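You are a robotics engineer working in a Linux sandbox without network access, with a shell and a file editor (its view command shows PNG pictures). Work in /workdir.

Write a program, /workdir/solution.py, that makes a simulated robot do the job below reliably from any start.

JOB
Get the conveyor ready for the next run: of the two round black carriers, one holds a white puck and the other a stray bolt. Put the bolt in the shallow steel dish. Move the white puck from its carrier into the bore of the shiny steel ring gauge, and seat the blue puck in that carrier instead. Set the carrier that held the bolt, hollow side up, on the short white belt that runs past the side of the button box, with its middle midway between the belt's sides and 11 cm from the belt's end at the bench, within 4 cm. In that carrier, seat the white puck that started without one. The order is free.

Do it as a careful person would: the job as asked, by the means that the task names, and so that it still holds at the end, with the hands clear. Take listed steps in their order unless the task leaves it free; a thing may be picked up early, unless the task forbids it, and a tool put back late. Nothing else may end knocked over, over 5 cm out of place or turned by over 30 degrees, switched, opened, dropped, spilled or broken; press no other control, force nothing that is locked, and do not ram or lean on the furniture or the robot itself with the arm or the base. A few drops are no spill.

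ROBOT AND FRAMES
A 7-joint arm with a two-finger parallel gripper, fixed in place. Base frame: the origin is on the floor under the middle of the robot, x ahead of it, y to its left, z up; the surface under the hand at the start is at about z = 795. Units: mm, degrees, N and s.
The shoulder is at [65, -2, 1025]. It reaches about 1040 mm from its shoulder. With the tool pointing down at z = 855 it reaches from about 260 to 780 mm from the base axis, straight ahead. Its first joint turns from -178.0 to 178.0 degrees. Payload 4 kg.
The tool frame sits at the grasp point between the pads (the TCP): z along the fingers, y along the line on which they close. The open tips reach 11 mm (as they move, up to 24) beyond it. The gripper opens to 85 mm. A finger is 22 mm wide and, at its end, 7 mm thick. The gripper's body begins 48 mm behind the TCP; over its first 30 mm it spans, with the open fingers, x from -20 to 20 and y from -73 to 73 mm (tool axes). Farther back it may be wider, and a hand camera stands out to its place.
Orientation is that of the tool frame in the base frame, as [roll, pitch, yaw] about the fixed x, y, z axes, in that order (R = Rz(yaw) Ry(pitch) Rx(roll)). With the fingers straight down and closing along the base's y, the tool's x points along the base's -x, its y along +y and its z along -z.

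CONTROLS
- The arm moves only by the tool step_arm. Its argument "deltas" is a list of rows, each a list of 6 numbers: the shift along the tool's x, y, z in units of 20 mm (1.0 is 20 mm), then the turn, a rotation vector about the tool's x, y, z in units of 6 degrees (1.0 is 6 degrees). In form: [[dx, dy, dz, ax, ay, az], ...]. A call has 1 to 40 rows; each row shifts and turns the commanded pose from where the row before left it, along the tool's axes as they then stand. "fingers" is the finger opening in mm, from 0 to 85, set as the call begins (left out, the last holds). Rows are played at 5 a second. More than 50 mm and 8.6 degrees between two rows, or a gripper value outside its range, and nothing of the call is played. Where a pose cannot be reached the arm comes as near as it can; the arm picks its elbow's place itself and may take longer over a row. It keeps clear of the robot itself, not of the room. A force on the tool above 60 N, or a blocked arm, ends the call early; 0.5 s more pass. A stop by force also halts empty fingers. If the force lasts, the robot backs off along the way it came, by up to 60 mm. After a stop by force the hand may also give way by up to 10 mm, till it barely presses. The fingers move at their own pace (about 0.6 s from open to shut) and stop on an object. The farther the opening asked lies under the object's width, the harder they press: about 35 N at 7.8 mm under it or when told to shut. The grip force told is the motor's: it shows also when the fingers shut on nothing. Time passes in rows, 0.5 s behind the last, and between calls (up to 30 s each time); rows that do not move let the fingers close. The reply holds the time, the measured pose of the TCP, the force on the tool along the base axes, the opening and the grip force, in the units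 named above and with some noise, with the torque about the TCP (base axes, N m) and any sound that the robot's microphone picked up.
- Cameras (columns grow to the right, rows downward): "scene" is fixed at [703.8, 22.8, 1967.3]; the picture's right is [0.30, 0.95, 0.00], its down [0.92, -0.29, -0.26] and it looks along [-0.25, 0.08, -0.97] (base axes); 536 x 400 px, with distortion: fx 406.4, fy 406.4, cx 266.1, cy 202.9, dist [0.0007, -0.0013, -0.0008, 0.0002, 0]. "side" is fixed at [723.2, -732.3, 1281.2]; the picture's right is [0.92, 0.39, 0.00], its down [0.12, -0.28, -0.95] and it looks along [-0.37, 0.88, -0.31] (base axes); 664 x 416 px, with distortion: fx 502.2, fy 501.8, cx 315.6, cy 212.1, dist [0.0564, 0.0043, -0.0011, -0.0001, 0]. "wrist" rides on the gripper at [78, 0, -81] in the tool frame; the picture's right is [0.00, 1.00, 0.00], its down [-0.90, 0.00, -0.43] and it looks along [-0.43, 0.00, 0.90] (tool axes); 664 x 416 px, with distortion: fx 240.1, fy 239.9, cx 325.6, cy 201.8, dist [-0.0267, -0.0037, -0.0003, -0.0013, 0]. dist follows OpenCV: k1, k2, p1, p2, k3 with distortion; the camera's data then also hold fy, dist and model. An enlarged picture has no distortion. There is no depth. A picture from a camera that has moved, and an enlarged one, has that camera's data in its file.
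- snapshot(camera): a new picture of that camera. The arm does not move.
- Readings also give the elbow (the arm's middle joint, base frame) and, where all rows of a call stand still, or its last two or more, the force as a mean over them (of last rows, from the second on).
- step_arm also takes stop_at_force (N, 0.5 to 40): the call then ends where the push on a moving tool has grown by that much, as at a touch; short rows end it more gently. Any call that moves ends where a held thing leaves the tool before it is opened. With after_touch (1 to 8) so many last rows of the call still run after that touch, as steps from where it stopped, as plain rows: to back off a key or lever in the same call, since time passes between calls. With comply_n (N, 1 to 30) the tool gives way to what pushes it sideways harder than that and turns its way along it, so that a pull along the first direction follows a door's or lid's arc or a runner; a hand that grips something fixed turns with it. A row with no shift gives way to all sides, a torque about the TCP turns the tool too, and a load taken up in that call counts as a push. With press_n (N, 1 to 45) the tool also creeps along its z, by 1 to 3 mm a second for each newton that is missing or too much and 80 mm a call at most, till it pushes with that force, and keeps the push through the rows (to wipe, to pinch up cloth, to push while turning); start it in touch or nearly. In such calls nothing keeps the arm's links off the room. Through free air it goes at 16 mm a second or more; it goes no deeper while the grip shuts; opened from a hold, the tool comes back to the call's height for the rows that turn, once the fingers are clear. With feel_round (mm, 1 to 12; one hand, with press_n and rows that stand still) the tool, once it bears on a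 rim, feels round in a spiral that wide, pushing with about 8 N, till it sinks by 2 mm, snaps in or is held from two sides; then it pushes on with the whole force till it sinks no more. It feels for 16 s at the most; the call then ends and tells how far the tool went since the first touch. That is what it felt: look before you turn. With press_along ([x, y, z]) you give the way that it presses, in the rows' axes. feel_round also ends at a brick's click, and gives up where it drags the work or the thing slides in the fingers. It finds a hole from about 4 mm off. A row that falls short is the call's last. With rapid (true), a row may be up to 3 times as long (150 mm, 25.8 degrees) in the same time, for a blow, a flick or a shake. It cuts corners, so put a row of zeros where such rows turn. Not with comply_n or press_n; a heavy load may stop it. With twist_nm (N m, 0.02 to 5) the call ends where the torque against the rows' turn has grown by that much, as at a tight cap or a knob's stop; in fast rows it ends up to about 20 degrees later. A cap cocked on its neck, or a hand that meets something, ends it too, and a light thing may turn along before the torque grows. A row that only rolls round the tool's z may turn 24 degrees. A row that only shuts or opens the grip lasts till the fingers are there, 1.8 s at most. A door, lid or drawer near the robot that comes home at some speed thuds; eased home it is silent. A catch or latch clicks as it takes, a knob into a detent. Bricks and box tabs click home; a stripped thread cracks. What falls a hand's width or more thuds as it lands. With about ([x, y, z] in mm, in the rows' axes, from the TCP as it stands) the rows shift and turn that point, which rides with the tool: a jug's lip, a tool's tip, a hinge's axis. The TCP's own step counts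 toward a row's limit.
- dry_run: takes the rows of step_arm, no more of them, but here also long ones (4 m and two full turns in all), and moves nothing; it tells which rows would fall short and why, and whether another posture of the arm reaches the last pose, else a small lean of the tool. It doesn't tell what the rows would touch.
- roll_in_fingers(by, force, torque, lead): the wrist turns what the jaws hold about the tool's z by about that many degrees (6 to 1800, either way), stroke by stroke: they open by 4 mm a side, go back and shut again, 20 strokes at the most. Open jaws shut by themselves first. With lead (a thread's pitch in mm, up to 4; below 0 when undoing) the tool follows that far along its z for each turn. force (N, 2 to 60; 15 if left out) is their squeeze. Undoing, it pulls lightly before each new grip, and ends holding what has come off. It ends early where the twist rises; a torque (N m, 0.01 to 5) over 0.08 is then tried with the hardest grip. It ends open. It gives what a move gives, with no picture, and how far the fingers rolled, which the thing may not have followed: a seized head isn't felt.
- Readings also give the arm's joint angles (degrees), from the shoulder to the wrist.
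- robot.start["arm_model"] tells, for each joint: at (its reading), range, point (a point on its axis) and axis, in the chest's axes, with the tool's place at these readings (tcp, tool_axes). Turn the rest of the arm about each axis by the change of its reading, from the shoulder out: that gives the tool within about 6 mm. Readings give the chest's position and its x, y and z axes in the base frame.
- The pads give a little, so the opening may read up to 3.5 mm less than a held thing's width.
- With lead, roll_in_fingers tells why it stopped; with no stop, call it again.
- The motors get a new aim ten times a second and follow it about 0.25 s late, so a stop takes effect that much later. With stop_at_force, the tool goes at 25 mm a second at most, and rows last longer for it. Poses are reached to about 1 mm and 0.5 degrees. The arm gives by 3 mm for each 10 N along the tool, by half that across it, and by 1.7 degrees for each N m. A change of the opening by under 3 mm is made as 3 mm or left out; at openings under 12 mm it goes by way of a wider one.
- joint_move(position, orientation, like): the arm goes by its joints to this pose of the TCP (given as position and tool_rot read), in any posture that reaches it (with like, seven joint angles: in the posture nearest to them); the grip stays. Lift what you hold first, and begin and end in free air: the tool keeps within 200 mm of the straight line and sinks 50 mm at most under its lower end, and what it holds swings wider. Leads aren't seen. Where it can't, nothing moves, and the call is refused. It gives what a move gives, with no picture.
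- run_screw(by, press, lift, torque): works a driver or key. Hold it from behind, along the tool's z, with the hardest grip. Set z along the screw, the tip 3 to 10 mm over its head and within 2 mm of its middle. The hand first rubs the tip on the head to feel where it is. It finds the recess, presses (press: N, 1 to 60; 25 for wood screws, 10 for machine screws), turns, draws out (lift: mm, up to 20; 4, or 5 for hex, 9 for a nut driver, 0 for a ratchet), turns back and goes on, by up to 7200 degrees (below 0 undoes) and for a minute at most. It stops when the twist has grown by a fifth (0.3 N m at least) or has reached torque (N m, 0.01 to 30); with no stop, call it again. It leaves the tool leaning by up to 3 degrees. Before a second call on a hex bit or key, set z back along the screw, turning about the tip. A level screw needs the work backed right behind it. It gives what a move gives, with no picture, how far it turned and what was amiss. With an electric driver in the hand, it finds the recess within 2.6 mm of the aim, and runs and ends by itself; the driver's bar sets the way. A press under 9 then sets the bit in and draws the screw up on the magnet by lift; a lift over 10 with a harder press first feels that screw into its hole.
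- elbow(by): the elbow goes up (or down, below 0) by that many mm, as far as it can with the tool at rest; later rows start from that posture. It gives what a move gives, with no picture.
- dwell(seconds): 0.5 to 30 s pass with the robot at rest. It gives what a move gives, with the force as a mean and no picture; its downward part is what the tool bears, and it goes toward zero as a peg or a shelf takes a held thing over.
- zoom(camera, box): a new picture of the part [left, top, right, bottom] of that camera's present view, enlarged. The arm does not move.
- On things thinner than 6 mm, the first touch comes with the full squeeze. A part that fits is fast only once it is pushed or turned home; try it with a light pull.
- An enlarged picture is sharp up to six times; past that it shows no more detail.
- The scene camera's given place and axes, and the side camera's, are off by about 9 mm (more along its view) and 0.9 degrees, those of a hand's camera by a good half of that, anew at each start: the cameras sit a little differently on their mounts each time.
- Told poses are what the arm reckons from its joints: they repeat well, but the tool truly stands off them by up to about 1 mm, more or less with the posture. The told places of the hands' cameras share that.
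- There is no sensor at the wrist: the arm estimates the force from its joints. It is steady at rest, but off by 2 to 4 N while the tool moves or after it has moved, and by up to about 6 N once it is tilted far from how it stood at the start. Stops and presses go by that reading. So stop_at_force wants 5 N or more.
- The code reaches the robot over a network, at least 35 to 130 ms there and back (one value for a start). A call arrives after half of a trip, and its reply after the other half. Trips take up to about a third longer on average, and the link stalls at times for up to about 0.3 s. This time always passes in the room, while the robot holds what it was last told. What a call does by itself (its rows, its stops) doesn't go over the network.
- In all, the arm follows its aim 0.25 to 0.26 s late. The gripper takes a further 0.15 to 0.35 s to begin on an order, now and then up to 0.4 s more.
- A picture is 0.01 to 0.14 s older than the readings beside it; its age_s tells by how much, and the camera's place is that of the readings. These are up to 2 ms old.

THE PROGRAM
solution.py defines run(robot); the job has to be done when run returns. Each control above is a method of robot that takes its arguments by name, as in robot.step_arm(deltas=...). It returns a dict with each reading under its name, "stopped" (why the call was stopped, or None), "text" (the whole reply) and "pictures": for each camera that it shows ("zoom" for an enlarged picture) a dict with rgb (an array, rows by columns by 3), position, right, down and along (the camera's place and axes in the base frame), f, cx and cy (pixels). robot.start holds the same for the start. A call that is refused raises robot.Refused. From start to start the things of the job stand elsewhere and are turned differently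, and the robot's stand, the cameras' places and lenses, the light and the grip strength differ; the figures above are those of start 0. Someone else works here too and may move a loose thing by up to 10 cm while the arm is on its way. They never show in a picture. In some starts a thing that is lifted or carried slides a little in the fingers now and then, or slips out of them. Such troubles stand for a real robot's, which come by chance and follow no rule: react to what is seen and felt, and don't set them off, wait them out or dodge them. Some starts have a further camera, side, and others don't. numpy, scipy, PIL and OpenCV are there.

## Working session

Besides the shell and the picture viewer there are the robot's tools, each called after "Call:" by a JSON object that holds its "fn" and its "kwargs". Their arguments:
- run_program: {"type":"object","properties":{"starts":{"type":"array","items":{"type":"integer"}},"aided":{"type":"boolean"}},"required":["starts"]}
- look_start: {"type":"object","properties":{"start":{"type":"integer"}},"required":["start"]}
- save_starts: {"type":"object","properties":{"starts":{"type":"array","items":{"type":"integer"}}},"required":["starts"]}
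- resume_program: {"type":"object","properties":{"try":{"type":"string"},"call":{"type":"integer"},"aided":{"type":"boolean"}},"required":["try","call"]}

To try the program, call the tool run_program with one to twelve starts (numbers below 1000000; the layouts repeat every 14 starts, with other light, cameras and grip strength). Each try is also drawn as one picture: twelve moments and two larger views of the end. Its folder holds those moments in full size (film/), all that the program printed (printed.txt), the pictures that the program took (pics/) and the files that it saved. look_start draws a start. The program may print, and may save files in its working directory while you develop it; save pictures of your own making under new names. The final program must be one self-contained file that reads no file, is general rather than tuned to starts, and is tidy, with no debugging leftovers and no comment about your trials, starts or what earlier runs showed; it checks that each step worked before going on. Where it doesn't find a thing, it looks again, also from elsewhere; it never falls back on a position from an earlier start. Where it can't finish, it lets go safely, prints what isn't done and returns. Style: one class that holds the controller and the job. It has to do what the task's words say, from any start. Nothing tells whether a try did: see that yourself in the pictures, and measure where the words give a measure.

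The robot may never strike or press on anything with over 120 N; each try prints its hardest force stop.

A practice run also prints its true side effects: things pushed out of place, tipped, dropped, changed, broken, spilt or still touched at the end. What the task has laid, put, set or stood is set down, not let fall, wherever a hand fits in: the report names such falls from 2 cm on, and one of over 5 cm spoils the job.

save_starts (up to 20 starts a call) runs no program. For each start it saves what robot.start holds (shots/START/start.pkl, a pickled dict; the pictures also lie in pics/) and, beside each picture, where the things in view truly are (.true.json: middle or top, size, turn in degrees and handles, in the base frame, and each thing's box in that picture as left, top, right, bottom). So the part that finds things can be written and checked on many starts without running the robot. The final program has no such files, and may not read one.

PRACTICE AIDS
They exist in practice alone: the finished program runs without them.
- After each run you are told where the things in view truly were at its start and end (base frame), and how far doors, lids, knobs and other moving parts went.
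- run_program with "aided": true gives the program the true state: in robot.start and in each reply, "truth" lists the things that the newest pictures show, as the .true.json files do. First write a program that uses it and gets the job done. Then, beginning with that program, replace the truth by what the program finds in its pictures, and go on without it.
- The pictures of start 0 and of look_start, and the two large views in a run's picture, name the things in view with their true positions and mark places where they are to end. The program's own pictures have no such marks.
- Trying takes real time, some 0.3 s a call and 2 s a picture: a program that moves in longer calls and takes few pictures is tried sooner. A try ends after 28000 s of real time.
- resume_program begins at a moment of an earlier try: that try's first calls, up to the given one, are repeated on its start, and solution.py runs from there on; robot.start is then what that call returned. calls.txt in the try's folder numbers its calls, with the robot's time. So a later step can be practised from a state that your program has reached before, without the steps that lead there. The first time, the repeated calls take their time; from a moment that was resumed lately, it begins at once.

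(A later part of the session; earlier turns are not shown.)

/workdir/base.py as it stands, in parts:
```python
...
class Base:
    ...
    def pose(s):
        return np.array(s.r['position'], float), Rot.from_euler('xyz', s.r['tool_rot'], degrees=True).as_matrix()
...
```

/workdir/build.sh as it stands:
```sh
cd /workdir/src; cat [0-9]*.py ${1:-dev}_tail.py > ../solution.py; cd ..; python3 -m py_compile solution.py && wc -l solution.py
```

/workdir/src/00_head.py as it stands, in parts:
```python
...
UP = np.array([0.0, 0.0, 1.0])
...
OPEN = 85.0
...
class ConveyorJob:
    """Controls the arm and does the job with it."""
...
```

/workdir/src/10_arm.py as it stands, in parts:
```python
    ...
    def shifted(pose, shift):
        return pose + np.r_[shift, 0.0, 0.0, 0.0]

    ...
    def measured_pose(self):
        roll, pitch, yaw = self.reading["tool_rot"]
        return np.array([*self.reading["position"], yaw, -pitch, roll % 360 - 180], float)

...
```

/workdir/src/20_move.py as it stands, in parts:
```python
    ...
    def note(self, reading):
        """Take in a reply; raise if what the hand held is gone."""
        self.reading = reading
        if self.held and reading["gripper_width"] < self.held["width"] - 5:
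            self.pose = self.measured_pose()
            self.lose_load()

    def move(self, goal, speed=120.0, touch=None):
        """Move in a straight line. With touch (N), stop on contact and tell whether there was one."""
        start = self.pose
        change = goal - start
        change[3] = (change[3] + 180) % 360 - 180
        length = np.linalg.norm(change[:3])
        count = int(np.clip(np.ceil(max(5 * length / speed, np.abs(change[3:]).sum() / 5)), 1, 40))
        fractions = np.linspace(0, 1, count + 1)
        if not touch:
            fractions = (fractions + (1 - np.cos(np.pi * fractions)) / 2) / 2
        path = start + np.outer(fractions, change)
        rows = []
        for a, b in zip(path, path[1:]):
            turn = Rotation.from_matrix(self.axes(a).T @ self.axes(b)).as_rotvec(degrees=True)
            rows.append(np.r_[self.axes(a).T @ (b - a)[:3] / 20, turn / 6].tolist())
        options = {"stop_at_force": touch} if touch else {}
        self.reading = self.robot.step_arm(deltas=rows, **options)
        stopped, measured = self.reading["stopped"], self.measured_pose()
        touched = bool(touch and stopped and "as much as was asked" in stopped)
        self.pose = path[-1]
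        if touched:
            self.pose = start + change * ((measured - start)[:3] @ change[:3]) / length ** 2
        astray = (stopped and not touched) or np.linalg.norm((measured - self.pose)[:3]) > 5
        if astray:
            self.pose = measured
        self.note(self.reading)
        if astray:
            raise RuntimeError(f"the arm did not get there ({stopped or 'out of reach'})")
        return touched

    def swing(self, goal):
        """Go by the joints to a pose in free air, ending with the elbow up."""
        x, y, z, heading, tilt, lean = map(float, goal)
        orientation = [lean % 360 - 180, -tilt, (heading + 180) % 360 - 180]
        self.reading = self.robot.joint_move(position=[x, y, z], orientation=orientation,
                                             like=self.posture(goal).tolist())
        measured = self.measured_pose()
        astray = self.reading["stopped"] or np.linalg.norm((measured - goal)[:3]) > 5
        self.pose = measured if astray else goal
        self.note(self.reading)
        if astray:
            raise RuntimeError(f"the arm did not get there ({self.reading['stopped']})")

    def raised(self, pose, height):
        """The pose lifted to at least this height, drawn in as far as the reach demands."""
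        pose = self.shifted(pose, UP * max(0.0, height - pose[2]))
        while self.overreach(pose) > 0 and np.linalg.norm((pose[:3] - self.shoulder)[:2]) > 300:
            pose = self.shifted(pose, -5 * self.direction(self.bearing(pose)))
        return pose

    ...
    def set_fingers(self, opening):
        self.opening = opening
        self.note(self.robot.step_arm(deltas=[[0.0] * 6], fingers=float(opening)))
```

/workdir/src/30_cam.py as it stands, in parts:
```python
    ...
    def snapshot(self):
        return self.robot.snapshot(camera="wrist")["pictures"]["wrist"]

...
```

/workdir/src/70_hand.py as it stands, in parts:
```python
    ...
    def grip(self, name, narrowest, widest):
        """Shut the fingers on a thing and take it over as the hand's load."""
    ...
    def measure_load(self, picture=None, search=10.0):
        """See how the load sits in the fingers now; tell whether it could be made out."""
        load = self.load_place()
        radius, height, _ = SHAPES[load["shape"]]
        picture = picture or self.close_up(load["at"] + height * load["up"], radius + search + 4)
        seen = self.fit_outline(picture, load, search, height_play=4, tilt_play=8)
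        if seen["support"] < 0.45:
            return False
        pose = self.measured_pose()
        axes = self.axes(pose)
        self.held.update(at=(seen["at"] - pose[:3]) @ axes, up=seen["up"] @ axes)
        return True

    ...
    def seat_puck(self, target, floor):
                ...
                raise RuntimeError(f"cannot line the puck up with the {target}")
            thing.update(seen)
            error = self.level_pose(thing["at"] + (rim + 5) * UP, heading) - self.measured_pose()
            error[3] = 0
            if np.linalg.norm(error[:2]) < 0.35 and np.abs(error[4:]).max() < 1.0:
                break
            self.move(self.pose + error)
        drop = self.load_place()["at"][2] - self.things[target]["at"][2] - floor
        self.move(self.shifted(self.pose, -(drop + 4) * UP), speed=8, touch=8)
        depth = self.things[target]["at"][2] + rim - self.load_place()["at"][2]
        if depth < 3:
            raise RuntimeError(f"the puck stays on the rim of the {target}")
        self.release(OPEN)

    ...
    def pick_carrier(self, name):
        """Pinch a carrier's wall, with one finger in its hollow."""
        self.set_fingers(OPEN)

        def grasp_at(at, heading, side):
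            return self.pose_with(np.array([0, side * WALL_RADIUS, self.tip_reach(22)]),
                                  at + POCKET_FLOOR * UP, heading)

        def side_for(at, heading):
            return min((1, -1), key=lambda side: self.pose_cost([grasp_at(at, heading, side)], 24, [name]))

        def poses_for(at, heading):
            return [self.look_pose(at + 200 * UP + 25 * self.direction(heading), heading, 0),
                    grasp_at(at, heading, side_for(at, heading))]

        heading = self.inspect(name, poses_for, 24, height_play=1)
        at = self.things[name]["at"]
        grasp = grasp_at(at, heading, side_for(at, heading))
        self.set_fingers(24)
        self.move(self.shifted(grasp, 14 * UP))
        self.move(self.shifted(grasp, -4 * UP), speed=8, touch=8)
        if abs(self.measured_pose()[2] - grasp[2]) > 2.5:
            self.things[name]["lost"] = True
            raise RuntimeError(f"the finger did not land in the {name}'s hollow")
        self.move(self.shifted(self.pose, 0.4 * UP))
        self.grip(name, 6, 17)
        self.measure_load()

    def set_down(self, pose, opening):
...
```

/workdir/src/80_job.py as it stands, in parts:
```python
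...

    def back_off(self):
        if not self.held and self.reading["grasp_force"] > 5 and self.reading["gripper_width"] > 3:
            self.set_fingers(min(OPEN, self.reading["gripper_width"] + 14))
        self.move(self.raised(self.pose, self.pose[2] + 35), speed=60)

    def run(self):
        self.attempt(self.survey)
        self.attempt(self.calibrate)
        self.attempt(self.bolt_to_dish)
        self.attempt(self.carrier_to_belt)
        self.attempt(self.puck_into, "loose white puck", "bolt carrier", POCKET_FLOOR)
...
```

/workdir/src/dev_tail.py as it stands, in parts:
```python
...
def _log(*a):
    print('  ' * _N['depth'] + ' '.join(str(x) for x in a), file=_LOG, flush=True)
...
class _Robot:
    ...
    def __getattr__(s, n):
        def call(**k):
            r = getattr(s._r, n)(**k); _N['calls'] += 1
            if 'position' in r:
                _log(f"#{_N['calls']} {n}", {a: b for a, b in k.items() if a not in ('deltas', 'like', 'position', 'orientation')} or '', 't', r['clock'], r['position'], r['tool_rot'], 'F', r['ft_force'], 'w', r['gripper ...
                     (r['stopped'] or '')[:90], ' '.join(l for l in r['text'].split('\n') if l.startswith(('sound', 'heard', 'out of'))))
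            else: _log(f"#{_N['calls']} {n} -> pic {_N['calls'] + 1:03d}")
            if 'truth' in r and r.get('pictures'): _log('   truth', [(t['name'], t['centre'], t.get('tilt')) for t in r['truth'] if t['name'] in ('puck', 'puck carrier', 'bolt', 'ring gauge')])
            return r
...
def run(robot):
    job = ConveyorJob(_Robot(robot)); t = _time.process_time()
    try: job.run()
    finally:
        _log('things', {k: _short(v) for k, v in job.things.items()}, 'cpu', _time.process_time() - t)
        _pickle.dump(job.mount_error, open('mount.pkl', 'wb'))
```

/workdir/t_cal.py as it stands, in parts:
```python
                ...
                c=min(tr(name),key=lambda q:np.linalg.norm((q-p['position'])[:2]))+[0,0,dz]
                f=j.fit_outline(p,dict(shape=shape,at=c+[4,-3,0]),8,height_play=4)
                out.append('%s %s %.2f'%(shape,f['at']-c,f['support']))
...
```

```bash
cd /workdir; cat mont.py data.py; python3 mont.py 2 1 runs/007_start0/pics/070*.png runs/007_start0/pics/073*.png runs/007_start0/pics/078*.png runs/007_start0/pics/082*.png
```

```text
import sys,cv2,numpy as np
def mont(ims,cols,out,scale=1.0):
    ims=[cv2.imread(i) if isinstance(i,str) else i for i in ims]
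    ims=[cv2.resize(i,None,fx=scale,fy=scale,interpolation=cv2.INTER_AREA) if scale!=1 else i for i in ims]
    ims=[cv2.cvtColor(i,cv2.COLOR_GRAY2BGR) if i.ndim==2 else i for i in ims]
    h=max(i.shape[0] for i in ims); w=max(i.shape[1] for i in ims)
    rows=(len(ims)+cols-1)//cols
    M=np.zeros((rows*h,cols*w,3),np.uint8)
    for k,i in enumerate(ims): M[k//cols*h:k//cols*h+i.shape[0],k%cols*w:k%cols*w+i.shape[1]]=i
    cv2.imwrite(out,M)
if __name__=='__main__':
    mont(sys.argv[3:],int(sys.argv[1]),'my/m.png',float(sys.argv[2]))
import json,glob,pickle,os,numpy as np,cv2
from mont import mont
def loadpic(f):
    p=json.load(open(f[:-4]+'.json'))
    p={k:(np.array(v,float) if isinstance(v,list) else v) for k,v in p.items()}
    p['rgb']=cv2.imread(f)[:,:,::-1].copy(); p['file']=f
    return p
RUNS=sorted(glob.glob('runs/005_*')+glob.glob('runs/006_*'))
def load(run):
    tags=json.load(open(run+'/tags.json'))
    fs=[f for f in sorted(glob.glob(run+'/pics/*.png')) if not os.path.basename(f).startswith('000')]
    assert len(fs)==len(tags)
    out=[]
    for t,f in zip(tags,fs):
        p=loadpic(f); p['tag']=t[0]; p['reading']={'position':t[1],'tool_rot':t[2],'joint angles':t[3]}; out.append(p)
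    T=json.load(open(run+'/truth.json'))
    tr=lambda n:[np.array(t.get('centre',t.get('top'))) for t in T if t['name']==n]
    return out,tr
def job(extra=''):
    src=''.join(open(f).read() for f in sorted(glob.glob('src/[0-9]*.py')))
    ns={'__name__':'sol'}; exec(compile(src,'sol','exec'),ns)
    class R: start=pickle.load(open('shots/0/start.pkl','rb'))
    j=ns['ConveyorJob'](R); j.ns=ns
    return j[ WARN:0@0.004] global loadsave.cpp:275 findDecoder imread_('runs/007_start0/pics/070*.png'): can't open/read file: check file path/integrity
[ WARN:0@0.004] global loadsave.cpp:275 findDecoder imread_('runs/007_start0/pics/073*.png'): can't open/read file: check file path/integrity
[ WARN:0@0.004] global loadsave.cpp:275 findDecoder imread_('runs/007_start0/pics/078*.png'): can't open/read file: check file path/integrity
Traceback (most recent call last):
  File "/workdir/mont.py", line 12, in <module>
    mont(sys.argv[3:],int(sys.argv[1]),'my/m.png',float(sys.argv[2]))
    ~~~~^^^^^^^^^^^^^^^^^^^^^^^^^^^^^^^^^^^^^^^^^^^^^^^^^^^^^^^^^^^^^
  File "/workdir/mont.py", line 5, in mont
    ims=[cv2.cvtColor(i,cv2.COLOR_GRAY2BGR) if i.ndim==2 else i for i in ims]
                                               ^^^^^^
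AttributeError: 'NoneType' object has no attribute 'ndim'
```

```bash
cd /workdir; python3 mont.py 2 1 runs/007_start0/pics/085*.png runs/007_start0/pics/088*.png runs/007_start0/pics/092*.png runs/007_start0/pics/094*.png runs/007_start0/pics/096*.png runs/007_start0/pics/098*.png; cat runs/007_start0/pics/088_zoom.json; head -c 1500 runs/007_start0/calls.txt
```

```text
{"position": [412.1, 230.9, 959.5], "right": [0.985, -0.1724, 0.0026], "down": [-0.1718, -0.982, -0.0795], "along": [0.0163, 0.0777, -0.9969], "f": 443.5, "cx": 342.8, "cy": 89.0, "age_s": 0.054}1 8.4 s joint_move
2 8.5 s snapshot
3 11.3 s joint_move
4 11.4 s snapshot
5 16.4 s joint_move
6 16.4 s snapshot
7 19.9 s joint_move
8 20.0 s snapshot
9 22.2 s joint_move
10 22.3 s snapshot
11 29.1 s joint_move
12 29.2 s zoom
13 31.0 s joint_move
14 31.1 s zoom
15 32.4 s joint_move
16 32.5 s zoom
17 33.6 s joint_move
18 33.7 s zoom
19 41.6 s joint_move
20 41.7 s zoom
21 47.5 s joint_move
22 47.6 s zoom
23 51.0 s joint_move
24 51.1 s zoom
25 51.9 s step_arm
26 60.0 s joint_move
27 60.1 s zoom
28 65.4 s joint_move
29 65.5 s zoom
30 67.0 s step_arm
31 68.2 s step_arm
32 69.8 s step_arm
33 71.7 s step_arm
34 72.5 s step_arm
35 73.9 s step_arm
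36 75.1 s step_arm
37 76.2 s step_arm
38 81.2 s joint_move
39 81.3 s zoom
40 83.1 s joint_move
41 84.1 s step_arm
42 85.4 s step_arm
43 88.3 s step_arm
44 89.5 s step_arm
45 90.7 s step_arm
46 92.2 s step_arm
47 93.3 s step_arm
48 97.8 s joint_move
49 97.9 s zoom
50 99.8 s step_arm
51 101.3 s step_arm
52 104.6 s step_arm
53 105.4 s step_arm
54 106.6 s step_arm
55 107.7 s step_arm
56 107.8 s zoom
57 109.7 s step_arm
58 115.2 s joint_move
59 116.6 s step_arm
60 119.4 s step_arm
61 120.6 s step_arm
62 121.8 s step_arm
63 123.4 s step_arm
64 128.0 s joint_move
65 129.8 s step_arm
66 129.8 s zoom
67 130.9 s step_arm
68 132.4 s step_arm
69 132.5 s zoom
70 134.4 s step_arm
71 135.8 s step_arm
72 135.8 s zoom
73 137.3 s step_arm
74 140.1 s joint_move
75 140.2 s zoom
76 141.9 s step_arm
77 142.0 s zoom
78 143.3 s step_arm
79 143.4 s zoom
80 144.2 s st
```

View /workdir/my/m.png

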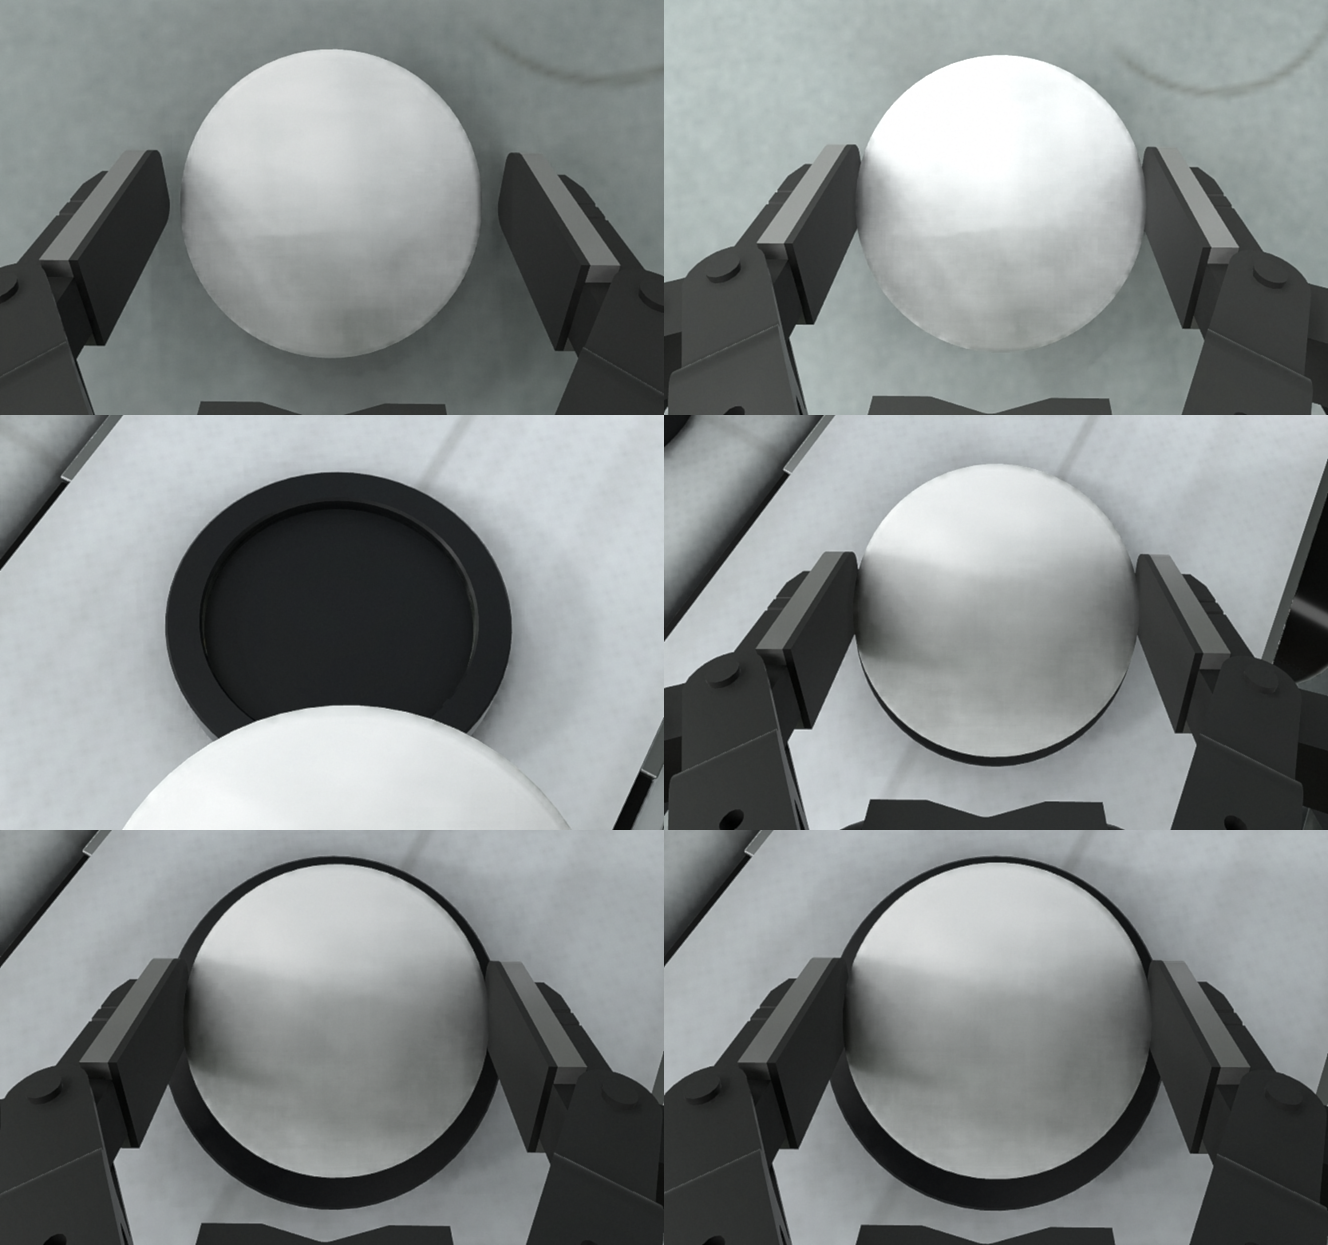

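```bash
cd /workdir; grep -v truth runs/007_start0/dev.log | sed -n 38,115p | cut -c1-230
```

```text
  fit_outline ({shape=carrier at=[383.9   38.34 794.99]}, 18) -> {shape=carrier at=[383.82  38.86 794.38] up=[0. 0. 1.] support=1.00}
  solve_mount  -> ([ 3.13  7.06  0.15  0.46 -0.52 -0.45], {shape=carrier at=[383.72  38.58 794.98]}, 0.19)
  #23 joint_move  t 51.0 [384.1, 30.7, 875.8] [180.0, -39.9, 96.7] F [-0.5, -2.7, 1.2] w 85.2 0.1  
  #24 zoom -> pic 025
  fit_outline ({shape=carrier at=[383.72  38.58 794.98]}, 18) -> {shape=carrier at=[383.37  39.15 794.23] up=[-0. -0.  1.] support=1.00}
  solve_mount  -> ([ 3.21  7.18 -0.35  0.45 -0.53 -0.56], {shape=carrier at=[383.62  38.75 795.31]}, 0.21)
> bolt_to_dish () call 24
  > pick_bolt () call 24
    #25 step_arm {'fingers': 85.0} t 51.9 [384.0, 30.9, 875.9] [180.0, -39.9, 96.8] F [-0.5, -2.6, 1.1] w 85.2 0.1  
    #26 joint_move  t 60.0 [350.9, 32.4, 912.1] [-179.8, -0.2, 10.3] F [0.2, -0.6, -0.2] w 85.2 0.0  
    #27 zoom -> pic 028
    spot_bolt ([383.62  38.75 803.31], 25) -> (0.74, [385.62  38.75 803.31], 93)
    #28 joint_move  t 65.4 [387.4, 5.9, 912.7] [180.0, 0.0, 92.9] F [-1.2, -0.8, 0.6] w 85.2 0.0  
    #29 zoom -> pic 030
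    spot_bolt ([385.62  38.75 803.31], 25) -> (0.75, [385.62  41.75 803.31], 93)
    #30 step_arm {'fingers': 32.0} t 67.0 [387.3, 5.9, 912.7] [180.0, 0.0, 92.9] F [-1.2, -0.8, 0.6] w 32.4 0.2  
    #31 step_arm  t 68.2 [385.2, 42.3, 850.9] [-179.9, 0.1, 92.9] F [0.2, -1.2, 0.0] w 32.4 0.0  
    #32 step_arm {'stop_at_force': 8} t 69.8 [385.4, 42.2, 830.4] [180.0, 0.0, 92.9] F [0.5, -0.7, 0.1] w 32.4 0.0  
    #33 step_arm {'stop_at_force': 8} t 71.7 [385.6, 42.0, 825.7] [180.0, 0.0, 92.9] F [0.0, 0.0, 0.4] w 32.4 0.2 stopped in row 7: the force on the tool changed by as much as was asked; the commanded pos 
    #34 step_arm  t 72.5 [385.9, 42.2, 827.4] [179.9, 0.0, 92.9] F [-0.1, 0.1, 0.0] w 32.4 0.1  
    > grip (bolt, 5, 21) call 34
      #35 step_arm {'fingers': 0.0} t 73.9 [385.9, 42.2, 827.4] [179.9, 0.0, 92.9] F [0.1, -0.1, 0.0] w 9.6 35.2  
      #36 step_arm  t 75.1 [385.1, 42.2, 858.1] [179.9, 0.0, 92.8] F [0.5, 0.5, -0.2] w 9.6 34.4  
      held {shape=bolt at=[-0.44 -0.34 24.09] up=[-0.  0. -1.]}
  > inspect (dish, ., 12) call 36
    #37 step_arm  t 76.2 [385.5, 41.9, 885.0] [180.0, 0.0, 92.8] F [0.2, 0.1, 0.3] w 9.6 35.0  
    #38 joint_move  t 81.2 [418.9, 442.9, 974.1] [179.9, -0.3, 50.2] F [0.6, 0.1, -0.9] w 9.6 34.4  
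    #39 zoom -> pic 040
    fit_outline ({shape=dish at=[482. 518. 795.] up=[0. 0. 1.]}, 10.00, 1, 0.01) -> {shape=dish at=[476.74 520.06 793.98] up=[ 0. -0.  1.] support=0.47}
    = 50
  > set_down ([477.25 520.21 822.07  50.    -0.    -0.1 ], 32) call 39
    #40 joint_move  t 83.1 [477.0, 520.1, 885.2] [179.9, -0.1, 50.2] F [1.5, -0.9, -0.7] w 9.6 34.2  
    #41 step_arm  t 84.1 [477.3, 520.2, 851.8] [179.9, -0.2, 50.2] F [-0.1, -1.3, 1.6] w 9.6 34.4  
    #42 step_arm {'stop_at_force': 8} t 85.4 [477.2, 520.4, 831.7] [179.9, -0.1, 50.2] F [-0.7, -0.2, 1.0] w 9.6 34.5  
    #43 step_arm {'stop_at_force': 7} t 88.3 [477.5, 520.5, 822.9] [179.9, -0.1, 50.2] F [-1.1, -0.1, 1.7] w 9.6 34.8 stopped in row 11: the force on the tool changed by as much as was asked; the commanded po 
    > release (32) call 43
      #44 step_arm {'fingers': 32.0} t 89.5 [477.5, 520.5, 822.8] [179.9, -0.1, 50.2] F [-1.0, 0.2, 1.1] w 32.0 0.1  
      #45 step_arm  t 90.7 [477.3, 520.4, 852.4] [179.9, -0.1, 50.2] F [-1.1, 0.2, -0.1] w 32.0 0.0  
> carrier_to_belt () call 45
  > pick_carrier (bolt carrier) call 45
    #46 step_arm {'fingers': 85.0} t 92.2 [477.3, 520.5, 852.4] [179.9, -0.1, 50.2] F [-1.0, 0.1, 0.4] w 85.2 0.1  
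    > inspect (bolt carrier, ., 24) call 46
      #47 step_arm  t 93.3 [477.1, 520.3, 885.3] [179.9, -0.1, 50.2] F [-1.2, 0.2, -0.1] w 85.2 0.1  
      #48 joint_move  t 97.8 [331.5, 29.5, 914.8] [-179.9, -0.3, 10.2] F [0.6, -0.2, 1.4] w 85.2 0.1  
      #49 zoom -> pic 050
      fit_outline ({shape=carrier at=[383.62  38.75 795.31] up=[0. 0. 1.]}, 10.00, 1, 0.01) -> {shape=carrier at=[383.9   38.57 795.21] up=[-0. -0.  1.] support=1.00}
      = 10
    #50 step_arm {'fingers': 24.0} t 99.8 [331.7, 29.7, 914.7] [-179.9, -0.2, 10.2] F [0.6, -0.2, 1.2] w 24.4 0.0  
    #51 step_arm  t 101.3 [376.6, 82.6, 840.7] [179.9, 0.1, 10.2] F [0.2, -0.2, 0.6] w 24.4 0.1  
    #52 step_arm {'stop_at_force': 8} t 104.6 [376.4, 82.1, 826.4] [179.9, 0.0, 10.2] F [-0.2, 1.4, 0.5] w 24.4 0.1 stopped in row 12: the force on the tool changed by as much as was asked; the commanded po 
    #53 step_arm  t 105.4 [376.3, 82.1, 826.4] [180.0, 0.0, 10.2] F [-0.2, 1.4, 0.3] w 24.4 0.0  
    > grip (bolt carrier, 6, 17) call 53
      #54 step_arm {'fingers': 0.0} t 106.6 [376.3, 82.2, 827.1] [179.9, 0.0, 10.3] F [0.2, 1.2, 2.0] w 11.2 34.8  
      #55 step_arm  t 107.7 [376.1, 82.4, 856.6] [-180.0, 0.0, 10.3] F [-0.3, 0.0, -0.1] w 11.2 34.2  
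      held {shape=carrier at=[-0.33 44.23 31.96] up=[-0.  0. -1.] support=1.00}
    > measure_load () call 55
      #56 zoom -> pic 057
      fit_outline ({shape=carrier at=[383.69  38.82 824.64] up=[ 0. -0.  1.] support=1.00}, 10.00) -> {shape=carrier at=[386.03  38.15 824.43] up=[ 0.   -0.01  1.  ] support=0.72}
      held {shape=carrier at=[ 1.86 45.31 32.17] up=[ 0.    0.01 -1.  ] support=1.00}
      = True
  > set_down ([705.22 102.79 976.65  99.23   0.1   -0.65], 24) call 56
    #57 step_arm  t 109.7 [376.2, 82.0, 995.9] [-179.9, -0.1, 10.2] F [0.3, 0.4, -1.0] w 11.2 34.7  
    #58 joint_move  t 115.2 [705.0, 102.4, 1006.4] [179.5, -0.2, 99.1] F [-0.6, -0.5, -0.2] w 11.2 34.3  
    #59 step_arm {'stop_at_force': 8} t 116.6 [704.5, 102.7, 987.0] [179.5, -0.2, 99.0] F [-0.5, -0.6, 0.8] w 11.2 35.1  
    #60 step_arm {'stop_at_force': 7} t 119.4 [705.2, 102.7, 976.7] [179.5, -0.1, 99.1] F [0.9, -1.7, 2.6] w 11.2 34.8 stopped in row 11: the force on the tool changed by as much as was asked; the commanded po 
    > release (24) call 60
      #61 step_arm {'fingers': 24.0} t 120.6 [705.1, 102.7, 976.6] [179.5, -0.1, 99.1] F [0.9, -1.7, 2.2] w 24.4 0.1  
      #62 step_arm  t 121.8 [705.1, 102.6, 1006.3] [179.5, -0.2, 99.1] F [1.0, -1.3, 0.1] w 24.4 0.1  
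> puck_into (loose white puck, bolt carrier, 8.00) call 62
  > pick_puck (loose white puck, [749.92 111.8  944.93]) call 62
    #63 step_arm {'fingers': 85.0} t 123.4 [705.1, 102.6, 1006.3] [179.5, -0.1, 99.1] F [0.9, -1.2, 0.4] w 85.2 0.0  
    > inspect (loose white puck, .) call 63
      #64 joint_move  t 128.0 [404.9, 177.6, 995.1] [179.9, -30.0, 80.0] F [-0.7, -0.7, -0.1] w 85.2 0.1  
      #65 step_arm  t 129.8 [404.8, 177.6, 870.5] [180.0, -30.0, 80.0] F [-0.8, -1.5, 1.2] w 85.2 0.1  
      #66 zoom -> pic 067
      fit_outline ({shape=puck at=[410. 204. 795.] up=[0. 0. 1.]}, 10.00, 3.00, 0.01) -> {shape=puck at=[407.32 205.76 794.63] up=[ 0. -0.  1.] support=1.00}
      = 80
    #67 step_arm  t 130.9 [406.3, 205.4, 839.7] [179.9, -29.9, 80.1] F [0.2, -0.8, -0.4] w 85.2 0.0  
```

```bash
cd /workdir; cat > solution.py <<'E'
import numpy as np
from scipy.spatial.transform import Rotation
def run(robot):
    print(list(robot.start.keys()))
    r=robot.start
    R=Rotation.from_euler('xyz',r['tool_rot'],degrees=True).as_matrix()
    def mv(dz,n,**k):
        r=robot.step_arm(deltas=[np.r_[R.T@np.array([0,0,dz/n])/20,0,0,0].tolist()]*n,**k)
        print(dz,r['position'],r['tool_rot'],r['ft_force'],r['torque'],r['gripper_width'],r['stopped'],[(t['centre'],t.get('tilt')) for t in r.get('truth',[]) if t['name']=='puck' and abs(t['centre'][1]-111)<20])
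        return r
    r=mv(-14.5,10,stop_at_force=8); print(r['text'])
    r=mv(0,4); print(r['text'])
    s=robot.snapshot(camera='wrist'); print([(t['centre'],t.get('tilt')) for t in s.get('truth',[]) if t['name']=='puck'])
    for i in range(4): mv(-1,2); mv(0,3)
    s=robot.snapshot(camera='wrist'); print([(t['centre'],t.get('tilt')) for t in s.get('truth',[]) if t['name']=='puck'])
    for i in range(8): mv(2,2)
E
```

```text
(no output)
```

Call:
{"fn": "resume_program", "kwargs": {"try": "007_start0", "call": 80, "aided": true}}

```text
start 0: the program ran to its end; ended at 165 s after 20 calls; force stops 0; side effects: puck is still touched; picture: runs/008_start0/film.png
truly, at the start (base frame, mm): bolt middle [383.0, 40.0, 812.0], turned -90.0 degrees; scrap dish top [475.0, 522.0, 799.0], turned -97.0 degrees; puck middle [746.0, 314.0, 963.0], turned -90.0 degrees; ring gauge bore top [217.0, 109.0, 795.0], turned -91.0 degrees; puck middle [295.0, -134.0, 804.0], turned 88.0 degrees; carrier top [746.0, 314.0, 953.0], turned -90.0 degrees; puck carrier middle [383.0, 40.0, 801.0], turned -90.0 degrees; cross belt start top [750.0, 110.0, 945.0], turned -90.0 degrees; puck middle [406.0, 207.0, 804.0], turned 146.0 degrees; carrier top [383.0, 40.0, 803.0], turned -90.0 degrees; ring gauge middle [217.0, 109.0, 802.0], turned -91.0 degrees
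truly, at the end (base frame, mm): bolt middle [475.0, 519.0, 808.0], turned -131.0 degrees; scrap dish top [475.0, 522.0, 799.0], turned -97.0 degrees; puck middle [746.0, 314.0, 963.0], turned -90.0 degrees; ring gauge bore top [217.0, 109.0, 795.0], turned -91.0 degrees; puck middle [295.0, -134.0, 804.0], turned 88.0 degrees; carrier top [746.0, 314.0, 953.0], turned -90.0 degrees; puck carrier middle [748.0, 111.0, 951.0], turned 1.0 degrees; cross belt start top [750.0, 110.0, 945.0], turned -90.0 degrees; puck middle [747.0, 111.0, 970.0], turned 94.0 degrees; carrier top [748.0, 111.0, 953.0], turned 1.0 degrees; puck carrier middle [746.0, 314.0, 952.0], turned -90.0 degrees; direction switch middle [740.0, -170.0, 881.0], turned to -30.0 degrees (shut -30.0, open 30.0); start button middle [639.0, -155.0, 874.0], slid to -0.0 (shut 0.0, open 4.0); stop button middle [639.0, -217.0, 874.0], slid to -0.0 (shut 0.0, open 4.0); camera hold switch middle [740.0, -265.0, 881.0], turned to -30.0 degrees (shut -30.0, open 30.0); motor encoder lead middle [1097.0, -35.0, 854.0]
truly, parts that move: start button slides from 0 (shut) to 4 (open) mm: -0 at the start, -0 to -0 on the way, -0 at the end; stop button slides from 0 (shut) to 4 (open) mm: -0 at the start, -0 to -0 on the way, -0 at the end; direction switch turns from -30 (shut) to 30 (open) degrees: -30 at the start, -30 to -30 on the way, -30 at the end; reset button slides from 0 (shut) to 4 (open) mm: -0 at the start, -0 to -0 on the way, -0 at the end; jog button slides from 0 (shut) to 4 (open) mm: -0 at the start, -0 to -0 on the way, -0 at the end; camera hold switch turns from -30 (shut) to 30 (open) degrees: -30 at the start, -30 to -30 on the way, -30 at the end
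, -44.0, 29.8]
ft_force: [1.3, 0.8, 5.3]
mean force: [1.48, 0.86, 5.31]
torque: [-0.06, 0.08, -0.02]
gripper_width: 76.0
grasp_force: 34.2
joint angles: [-1.4, 33.3, -4.4, 91.0, -45.5, 20.5, 65.6]
elbow: [290.2, -11.0, 1377.0]
joints allow a turn about the tool's z of: [260.0, -200.0]
chest position: [0.1, -0.1, 1024.6]
chest axes: [[1.0, 0.0, 0.0001], [0.0, 1.0, 0.0], [-0.0001, 0.0, 1.0]]
[([746.0, 314.0, 963.0], 0), ([295.0, -134.0, 804.0], 0), ([747.0, 111.0, 964.0], 2)]
-1 [743.4, 108.4, 977.8] [177.7, -44.0, 29.7] [-0.7, -0.1, 6.4] [0.03, 0.11, 0.05] 76.0 None [([747.0, 111.0, 963.0], 1)]
0 [743.5, 108.5, 977.7] [177.7, -44.1, 29.7] [-0.6, 0.0, 6.4] [0.05, 0.09, 0.04] 76.0 None [([747.0, 111.0, 963.0], 1)]
-1 [743.4, 108.4, 977.7] [177.6, -44.2, 29.6] [0.6, -0.1, 6.8] [0.06, 0.09, 0.05] 76.0 None [([747.0, 111.0, 963.0], 1)]
0 [743.4, 108.5, 977.7] [177.7, -44.2, 29.6] [0.3, -0.1, 6.7] [0.08, 0.07, 0.02] 76.0 None [([747.0, 111.0, 963.0], 1)]
-1 [743.5, 108.5, 977.6] [177.8, -44.1, 29.6] [-1.2, 0.0, 8.0] [0.1, 0.15, 0.07] 76.0 None [([747.0, 111.0, 963.0], 1)]
0 [743.6, 108.5, 977.5] [177.8, -44.2, 29.6] [-1.1, 0.1, 7.8] [0.1, 0.12, 0.06] 76.0 None [([747.0, 111.0, 963.0], 1)]
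-1 [743.8, 108.5, 977.5] [177.9, -44.2, 29.5] [-1.7, 0.1, 9.2] [0.13, 0.16, 0.08] 76.0 None [([747.0, 111.0, 963.0], 1)]
0 [743.9, 108.6, 977.4] [177.9, -44.3, 29.6] [-1.5, 0.2, 8.8] [0.16, 0.09, 0.07] 76.0 None [([748.0, 111.0, 963.0], 1)]
[([746.0, 314.0, 963.0], 0), ([295.0, -134.0, 804.0], 0), ([748.0, 111.0, 963.0], 1)]
2 [743.9, 108.6, 977.5] [177.8, -44.3, 29.5] [0.2, 0.1, 6.6] [0.11, 0.01, 0.03] 76.0 None [([748.0, 111.0, 963.0], 1)]
2 [743.8, 108.6, 977.6] [177.7, -44.2, 29.6] [0.9, 0.3, 4.7] [0.05, -0.01, 0.01] 76.0 None [([747.0, 111.0, 963.0], 1)]
2 [743.6, 108.7, 977.7] [177.6, -44.2, 29.6] [0.8, 0.0, 3.3] [0.02, -0.07, 0.0] 76.0 None [([747.0, 111.0, 963.0], 1)]
2 [743.6, 108.7, 977.7] [177.6, -44.0, 29.7] [0.1, 0.1, 2.2] [-0.01, -0.09, 0.03] 76.0 None [([747.0, 111.0, 963.0], 1)]
2 [743.0, 108.7, 978.6] [177.4, -43.9, 29.8] [0.0, 0.3, -1.3] [-0.06, -0.14, 0.04] 76.0 None [([747.0, 111.0, 964.0], 1)]
2 [743.2, 108.8, 980.9] [177.4, -43.9, 29.8] [-0.8, 0.1, -1.3] [-0.17, -0.17, -0.14] 76.0 None [([747.0, 111.0, 966.0], 1)]
2 [743.5, 108.7, 982.9] [177.4, -43.9, 29.8] [0.1, -0.1, -1.4] [-0.11, -0.05, -0.07] 76.0 None [([747.0, 111.0, 968.0], 1)]
2 [743.3, 108.7, 984.5] [177.4, -43.9, 29.9] [0.4, 0.2, -1.3] [-0.08, -0.03, -0.19] 76.0 None [([747.0, 111.0, 970.0], 1)]
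```

```bash
cd /workdir; head -30 runs/008_start0/printed.txt | cut -c1-400
```

```text
['stopped', 'text', 'clock', 'position', 'tool_rot', 'ft_force', 'torque', 'gripper_width', 'grasp_force', 'joint angles', 'elbow', "joints allow a turn about the tool's z of", 'chest position', 'chest axes', 'truth', 'pictures', 'arm_model']
-14.5 [743.3, 108.6, 978.8] [177.3, -44.1, 29.9] [1.7, 1.0, 5.3] [-0.08, 0.06, -0.01] 76.0 None [([747.0, 111.0, 964.0], 3)]
clock: 146.8
position: [743.3, 108.6, 978.8]
tool_rot: [177.3, -44.1, 29.9]
ft_force: [1.7, 1.0, 5.3]
torque: [-0.08, 0.06, -0.01]
gripper_width: 76.0
grasp_force: 34.9
joint angles: [-1.3, 33.3, -4.4, 91.0, -45.5, 20.5, 65.6]
elbow: [290.2, -11.0, 1377.0]
joints allow a turn about the tool's z of: [260.0, -200.0]
chest position: [0.1, -0.1, 1024.6]
chest axes: [[1.0, 0.0, 0.0001], [0.0, 1.0, 0.0], [-0.0001, 0.0, 1.0]]
0 [743.1, 108.5, 978.5] [177.4, -44.0, 29.8] [1.3, 0.8, 5.3] [-0.06, 0.08, -0.02] 76.0 None [([747.0, 111.0, 964.0], 2)]
clock: 148.2
position: [743.1, 108.5, 978.5]
tool_rot: [177.4, -44.0, 29.8]
ft_force: [1.3, 0.8, 5.3]
mean force: [1.48, 0.86, 5.31]
torque: [-0.06, 0.08, -0.02]
gripper_width: 76.0
grasp_force: 34.2
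joint angles: [-1.4, 33.3, -4.4, 91.0, -45.5, 20.5, 65.6]
elbow: [290.2, -11.0, 1377.0]
joints allow a turn about the tool's z of: [260.0, -200.0]
chest position: [0.1, -0.1, 1024.6]
chest axes: [[1.0, 0.0, 0.0001], [0.0, 1.0, 0.0], [-0.0001, 0.0, 1.0]]
[([746.0, 314.0, 963.0], 0), ([295.0, -134.0, 804.0], 0), ([747.0, 111.0, 964.0], 2)]
-1 [743.4, 108.4, 977.8] [177.7, -44.0, 29.7] [-0.7, -0.1, 6.4] [0.03, 0.11, 0.05] 76.0 None [([747.0, 111.0, 963.0], 1)]
```

```bash
cd /workdir; python3 - <<'E'
import re
p='src/20_move.py'; s=open(p).read()
old=s[s.index('        options = {"stop_at_force": touch} if touch else {}'):s.index('    def swing')]
new='''        options = {"stop_at_force": touch} if touch else {}
        reading = self.reading = self.robot.step_arm(deltas=rows, **options)
        stopped, measured = reading["stopped"], self.measured_pose()
        touched = bool(touch and stopped and "as much as was asked" in stopped)
        failed = not touched and (stopped or "out of reach" in reading["text"])
        reached = start + change * ((measured - start)[:3] @ change[:3]) / max(length, 1e-6) ** 2
        self.pose = measured if failed else reached if touched else path[-1]
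        self.note(reading)
        lag = np.linalg.norm((measured - self.pose)[:3])
        if touch and not (failed or touched) and lag > 2.5:
            self.move(reached)
            return True
        if failed or lag > 6:
            raise RuntimeError(f"the arm did not get there ({stopped or 'held back or out of reach'})")
        return touched

'''
s=s.replace(old,new); open(p,'w').write(s)

p='src/70_hand.py'; s=open(p).read()
s=s.replace("height_play=4, tilt_play=8)","height_play=4)")
s=s.replace('''        self.grip(name, 6, 17)
        self.measure_load()
''','''        self.grip(name, 6, 17)
''')
s=s.replace("self.move(self.shifted(self.pose, -(drop + 4) * UP), speed=8, touch=8)","self.move(self.shifted(self.pose, -(drop + 4) * UP), speed=8, touch=6)")
open(p,'w').write(s)

p='src/80_job.py'; s=open(p).read()
old=s[s.index('    def back_off'):s.index('    def run')]
new='''    def back_off(self):
        """Rise clear of whatever was met, and take the arm's pose as it is."""
        try:
            if not self.held and self.reading["grasp_force"] > 5 and self.reading["gripper_width"] > 3:
                self.set_fingers(min(OPEN, self.reading["gripper_width"] + 14))
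            self.move(self.raised(self.pose, self.pose[2] + 35), speed=60)
        except (RuntimeError, self.robot.Refused):
            self.pose = self.measured_pose()

'''
s=s.replace(old,new); open(p,'w').write(s)

p='src/dev_tail.py'; s=open(p).read()
s=s.replace("""            return r
        return call""","""            j = _N.get('job')
            if j and 'truth' in r and 'position' in r:
                T = [t for t in r['truth'] if t['name'] in ('puck', 'puck carrier', 'bolt', 'ring gauge', 'scrap dish')]
                if j.held:
                    R = Rotation.from_euler('xyz', r['tool_rot'], degrees=True).as_matrix()
                    C = [t for t in T if t['name'] == {'puck': 'puck', 'carrier': 'puck carrier', 'bolt': 'bolt'}[j.held['shape']]]
                    if C:
                        t = min(C, key=lambda t: np.linalg.norm(np.array(t['centre']) - r['position']))
                        _log('      in hand', (np.array(t['centre']) - r['position']) @ R, 'tilt', t.get('tilt'))
            return r
        return call""")
s=s.replace("job = ConveyorJob(_Robot(robot));","job = _N['job'] = ConveyorJob(_Robot(robot));")
s=s.replace("""if 'truth' in r and r.get('pictures'): _log('   truth', [(t['name'], t['centre'], t.get('tilt')) for t in r['truth'] if t['name'] in ('puck', 'puck carrier', 'bolt', 'ring gauge')])""",
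"""if 'truth' in r and r.get('pictures'): _log('   truth', ' '.join('%s:%s/%s' % (t['name'].split()[-1], ','.join('%d' % v for v in t.get('centre', t.get('top'))), t.get('tilt', '')) for t in r['truth'] if t['name'] in ('puck', 'puck carrier', 'bolt', 'ring gauge', 'scrap dish')))""")
open(p,'w').write(s)
E
sh build.sh
```

```text
1067 solution.py
```

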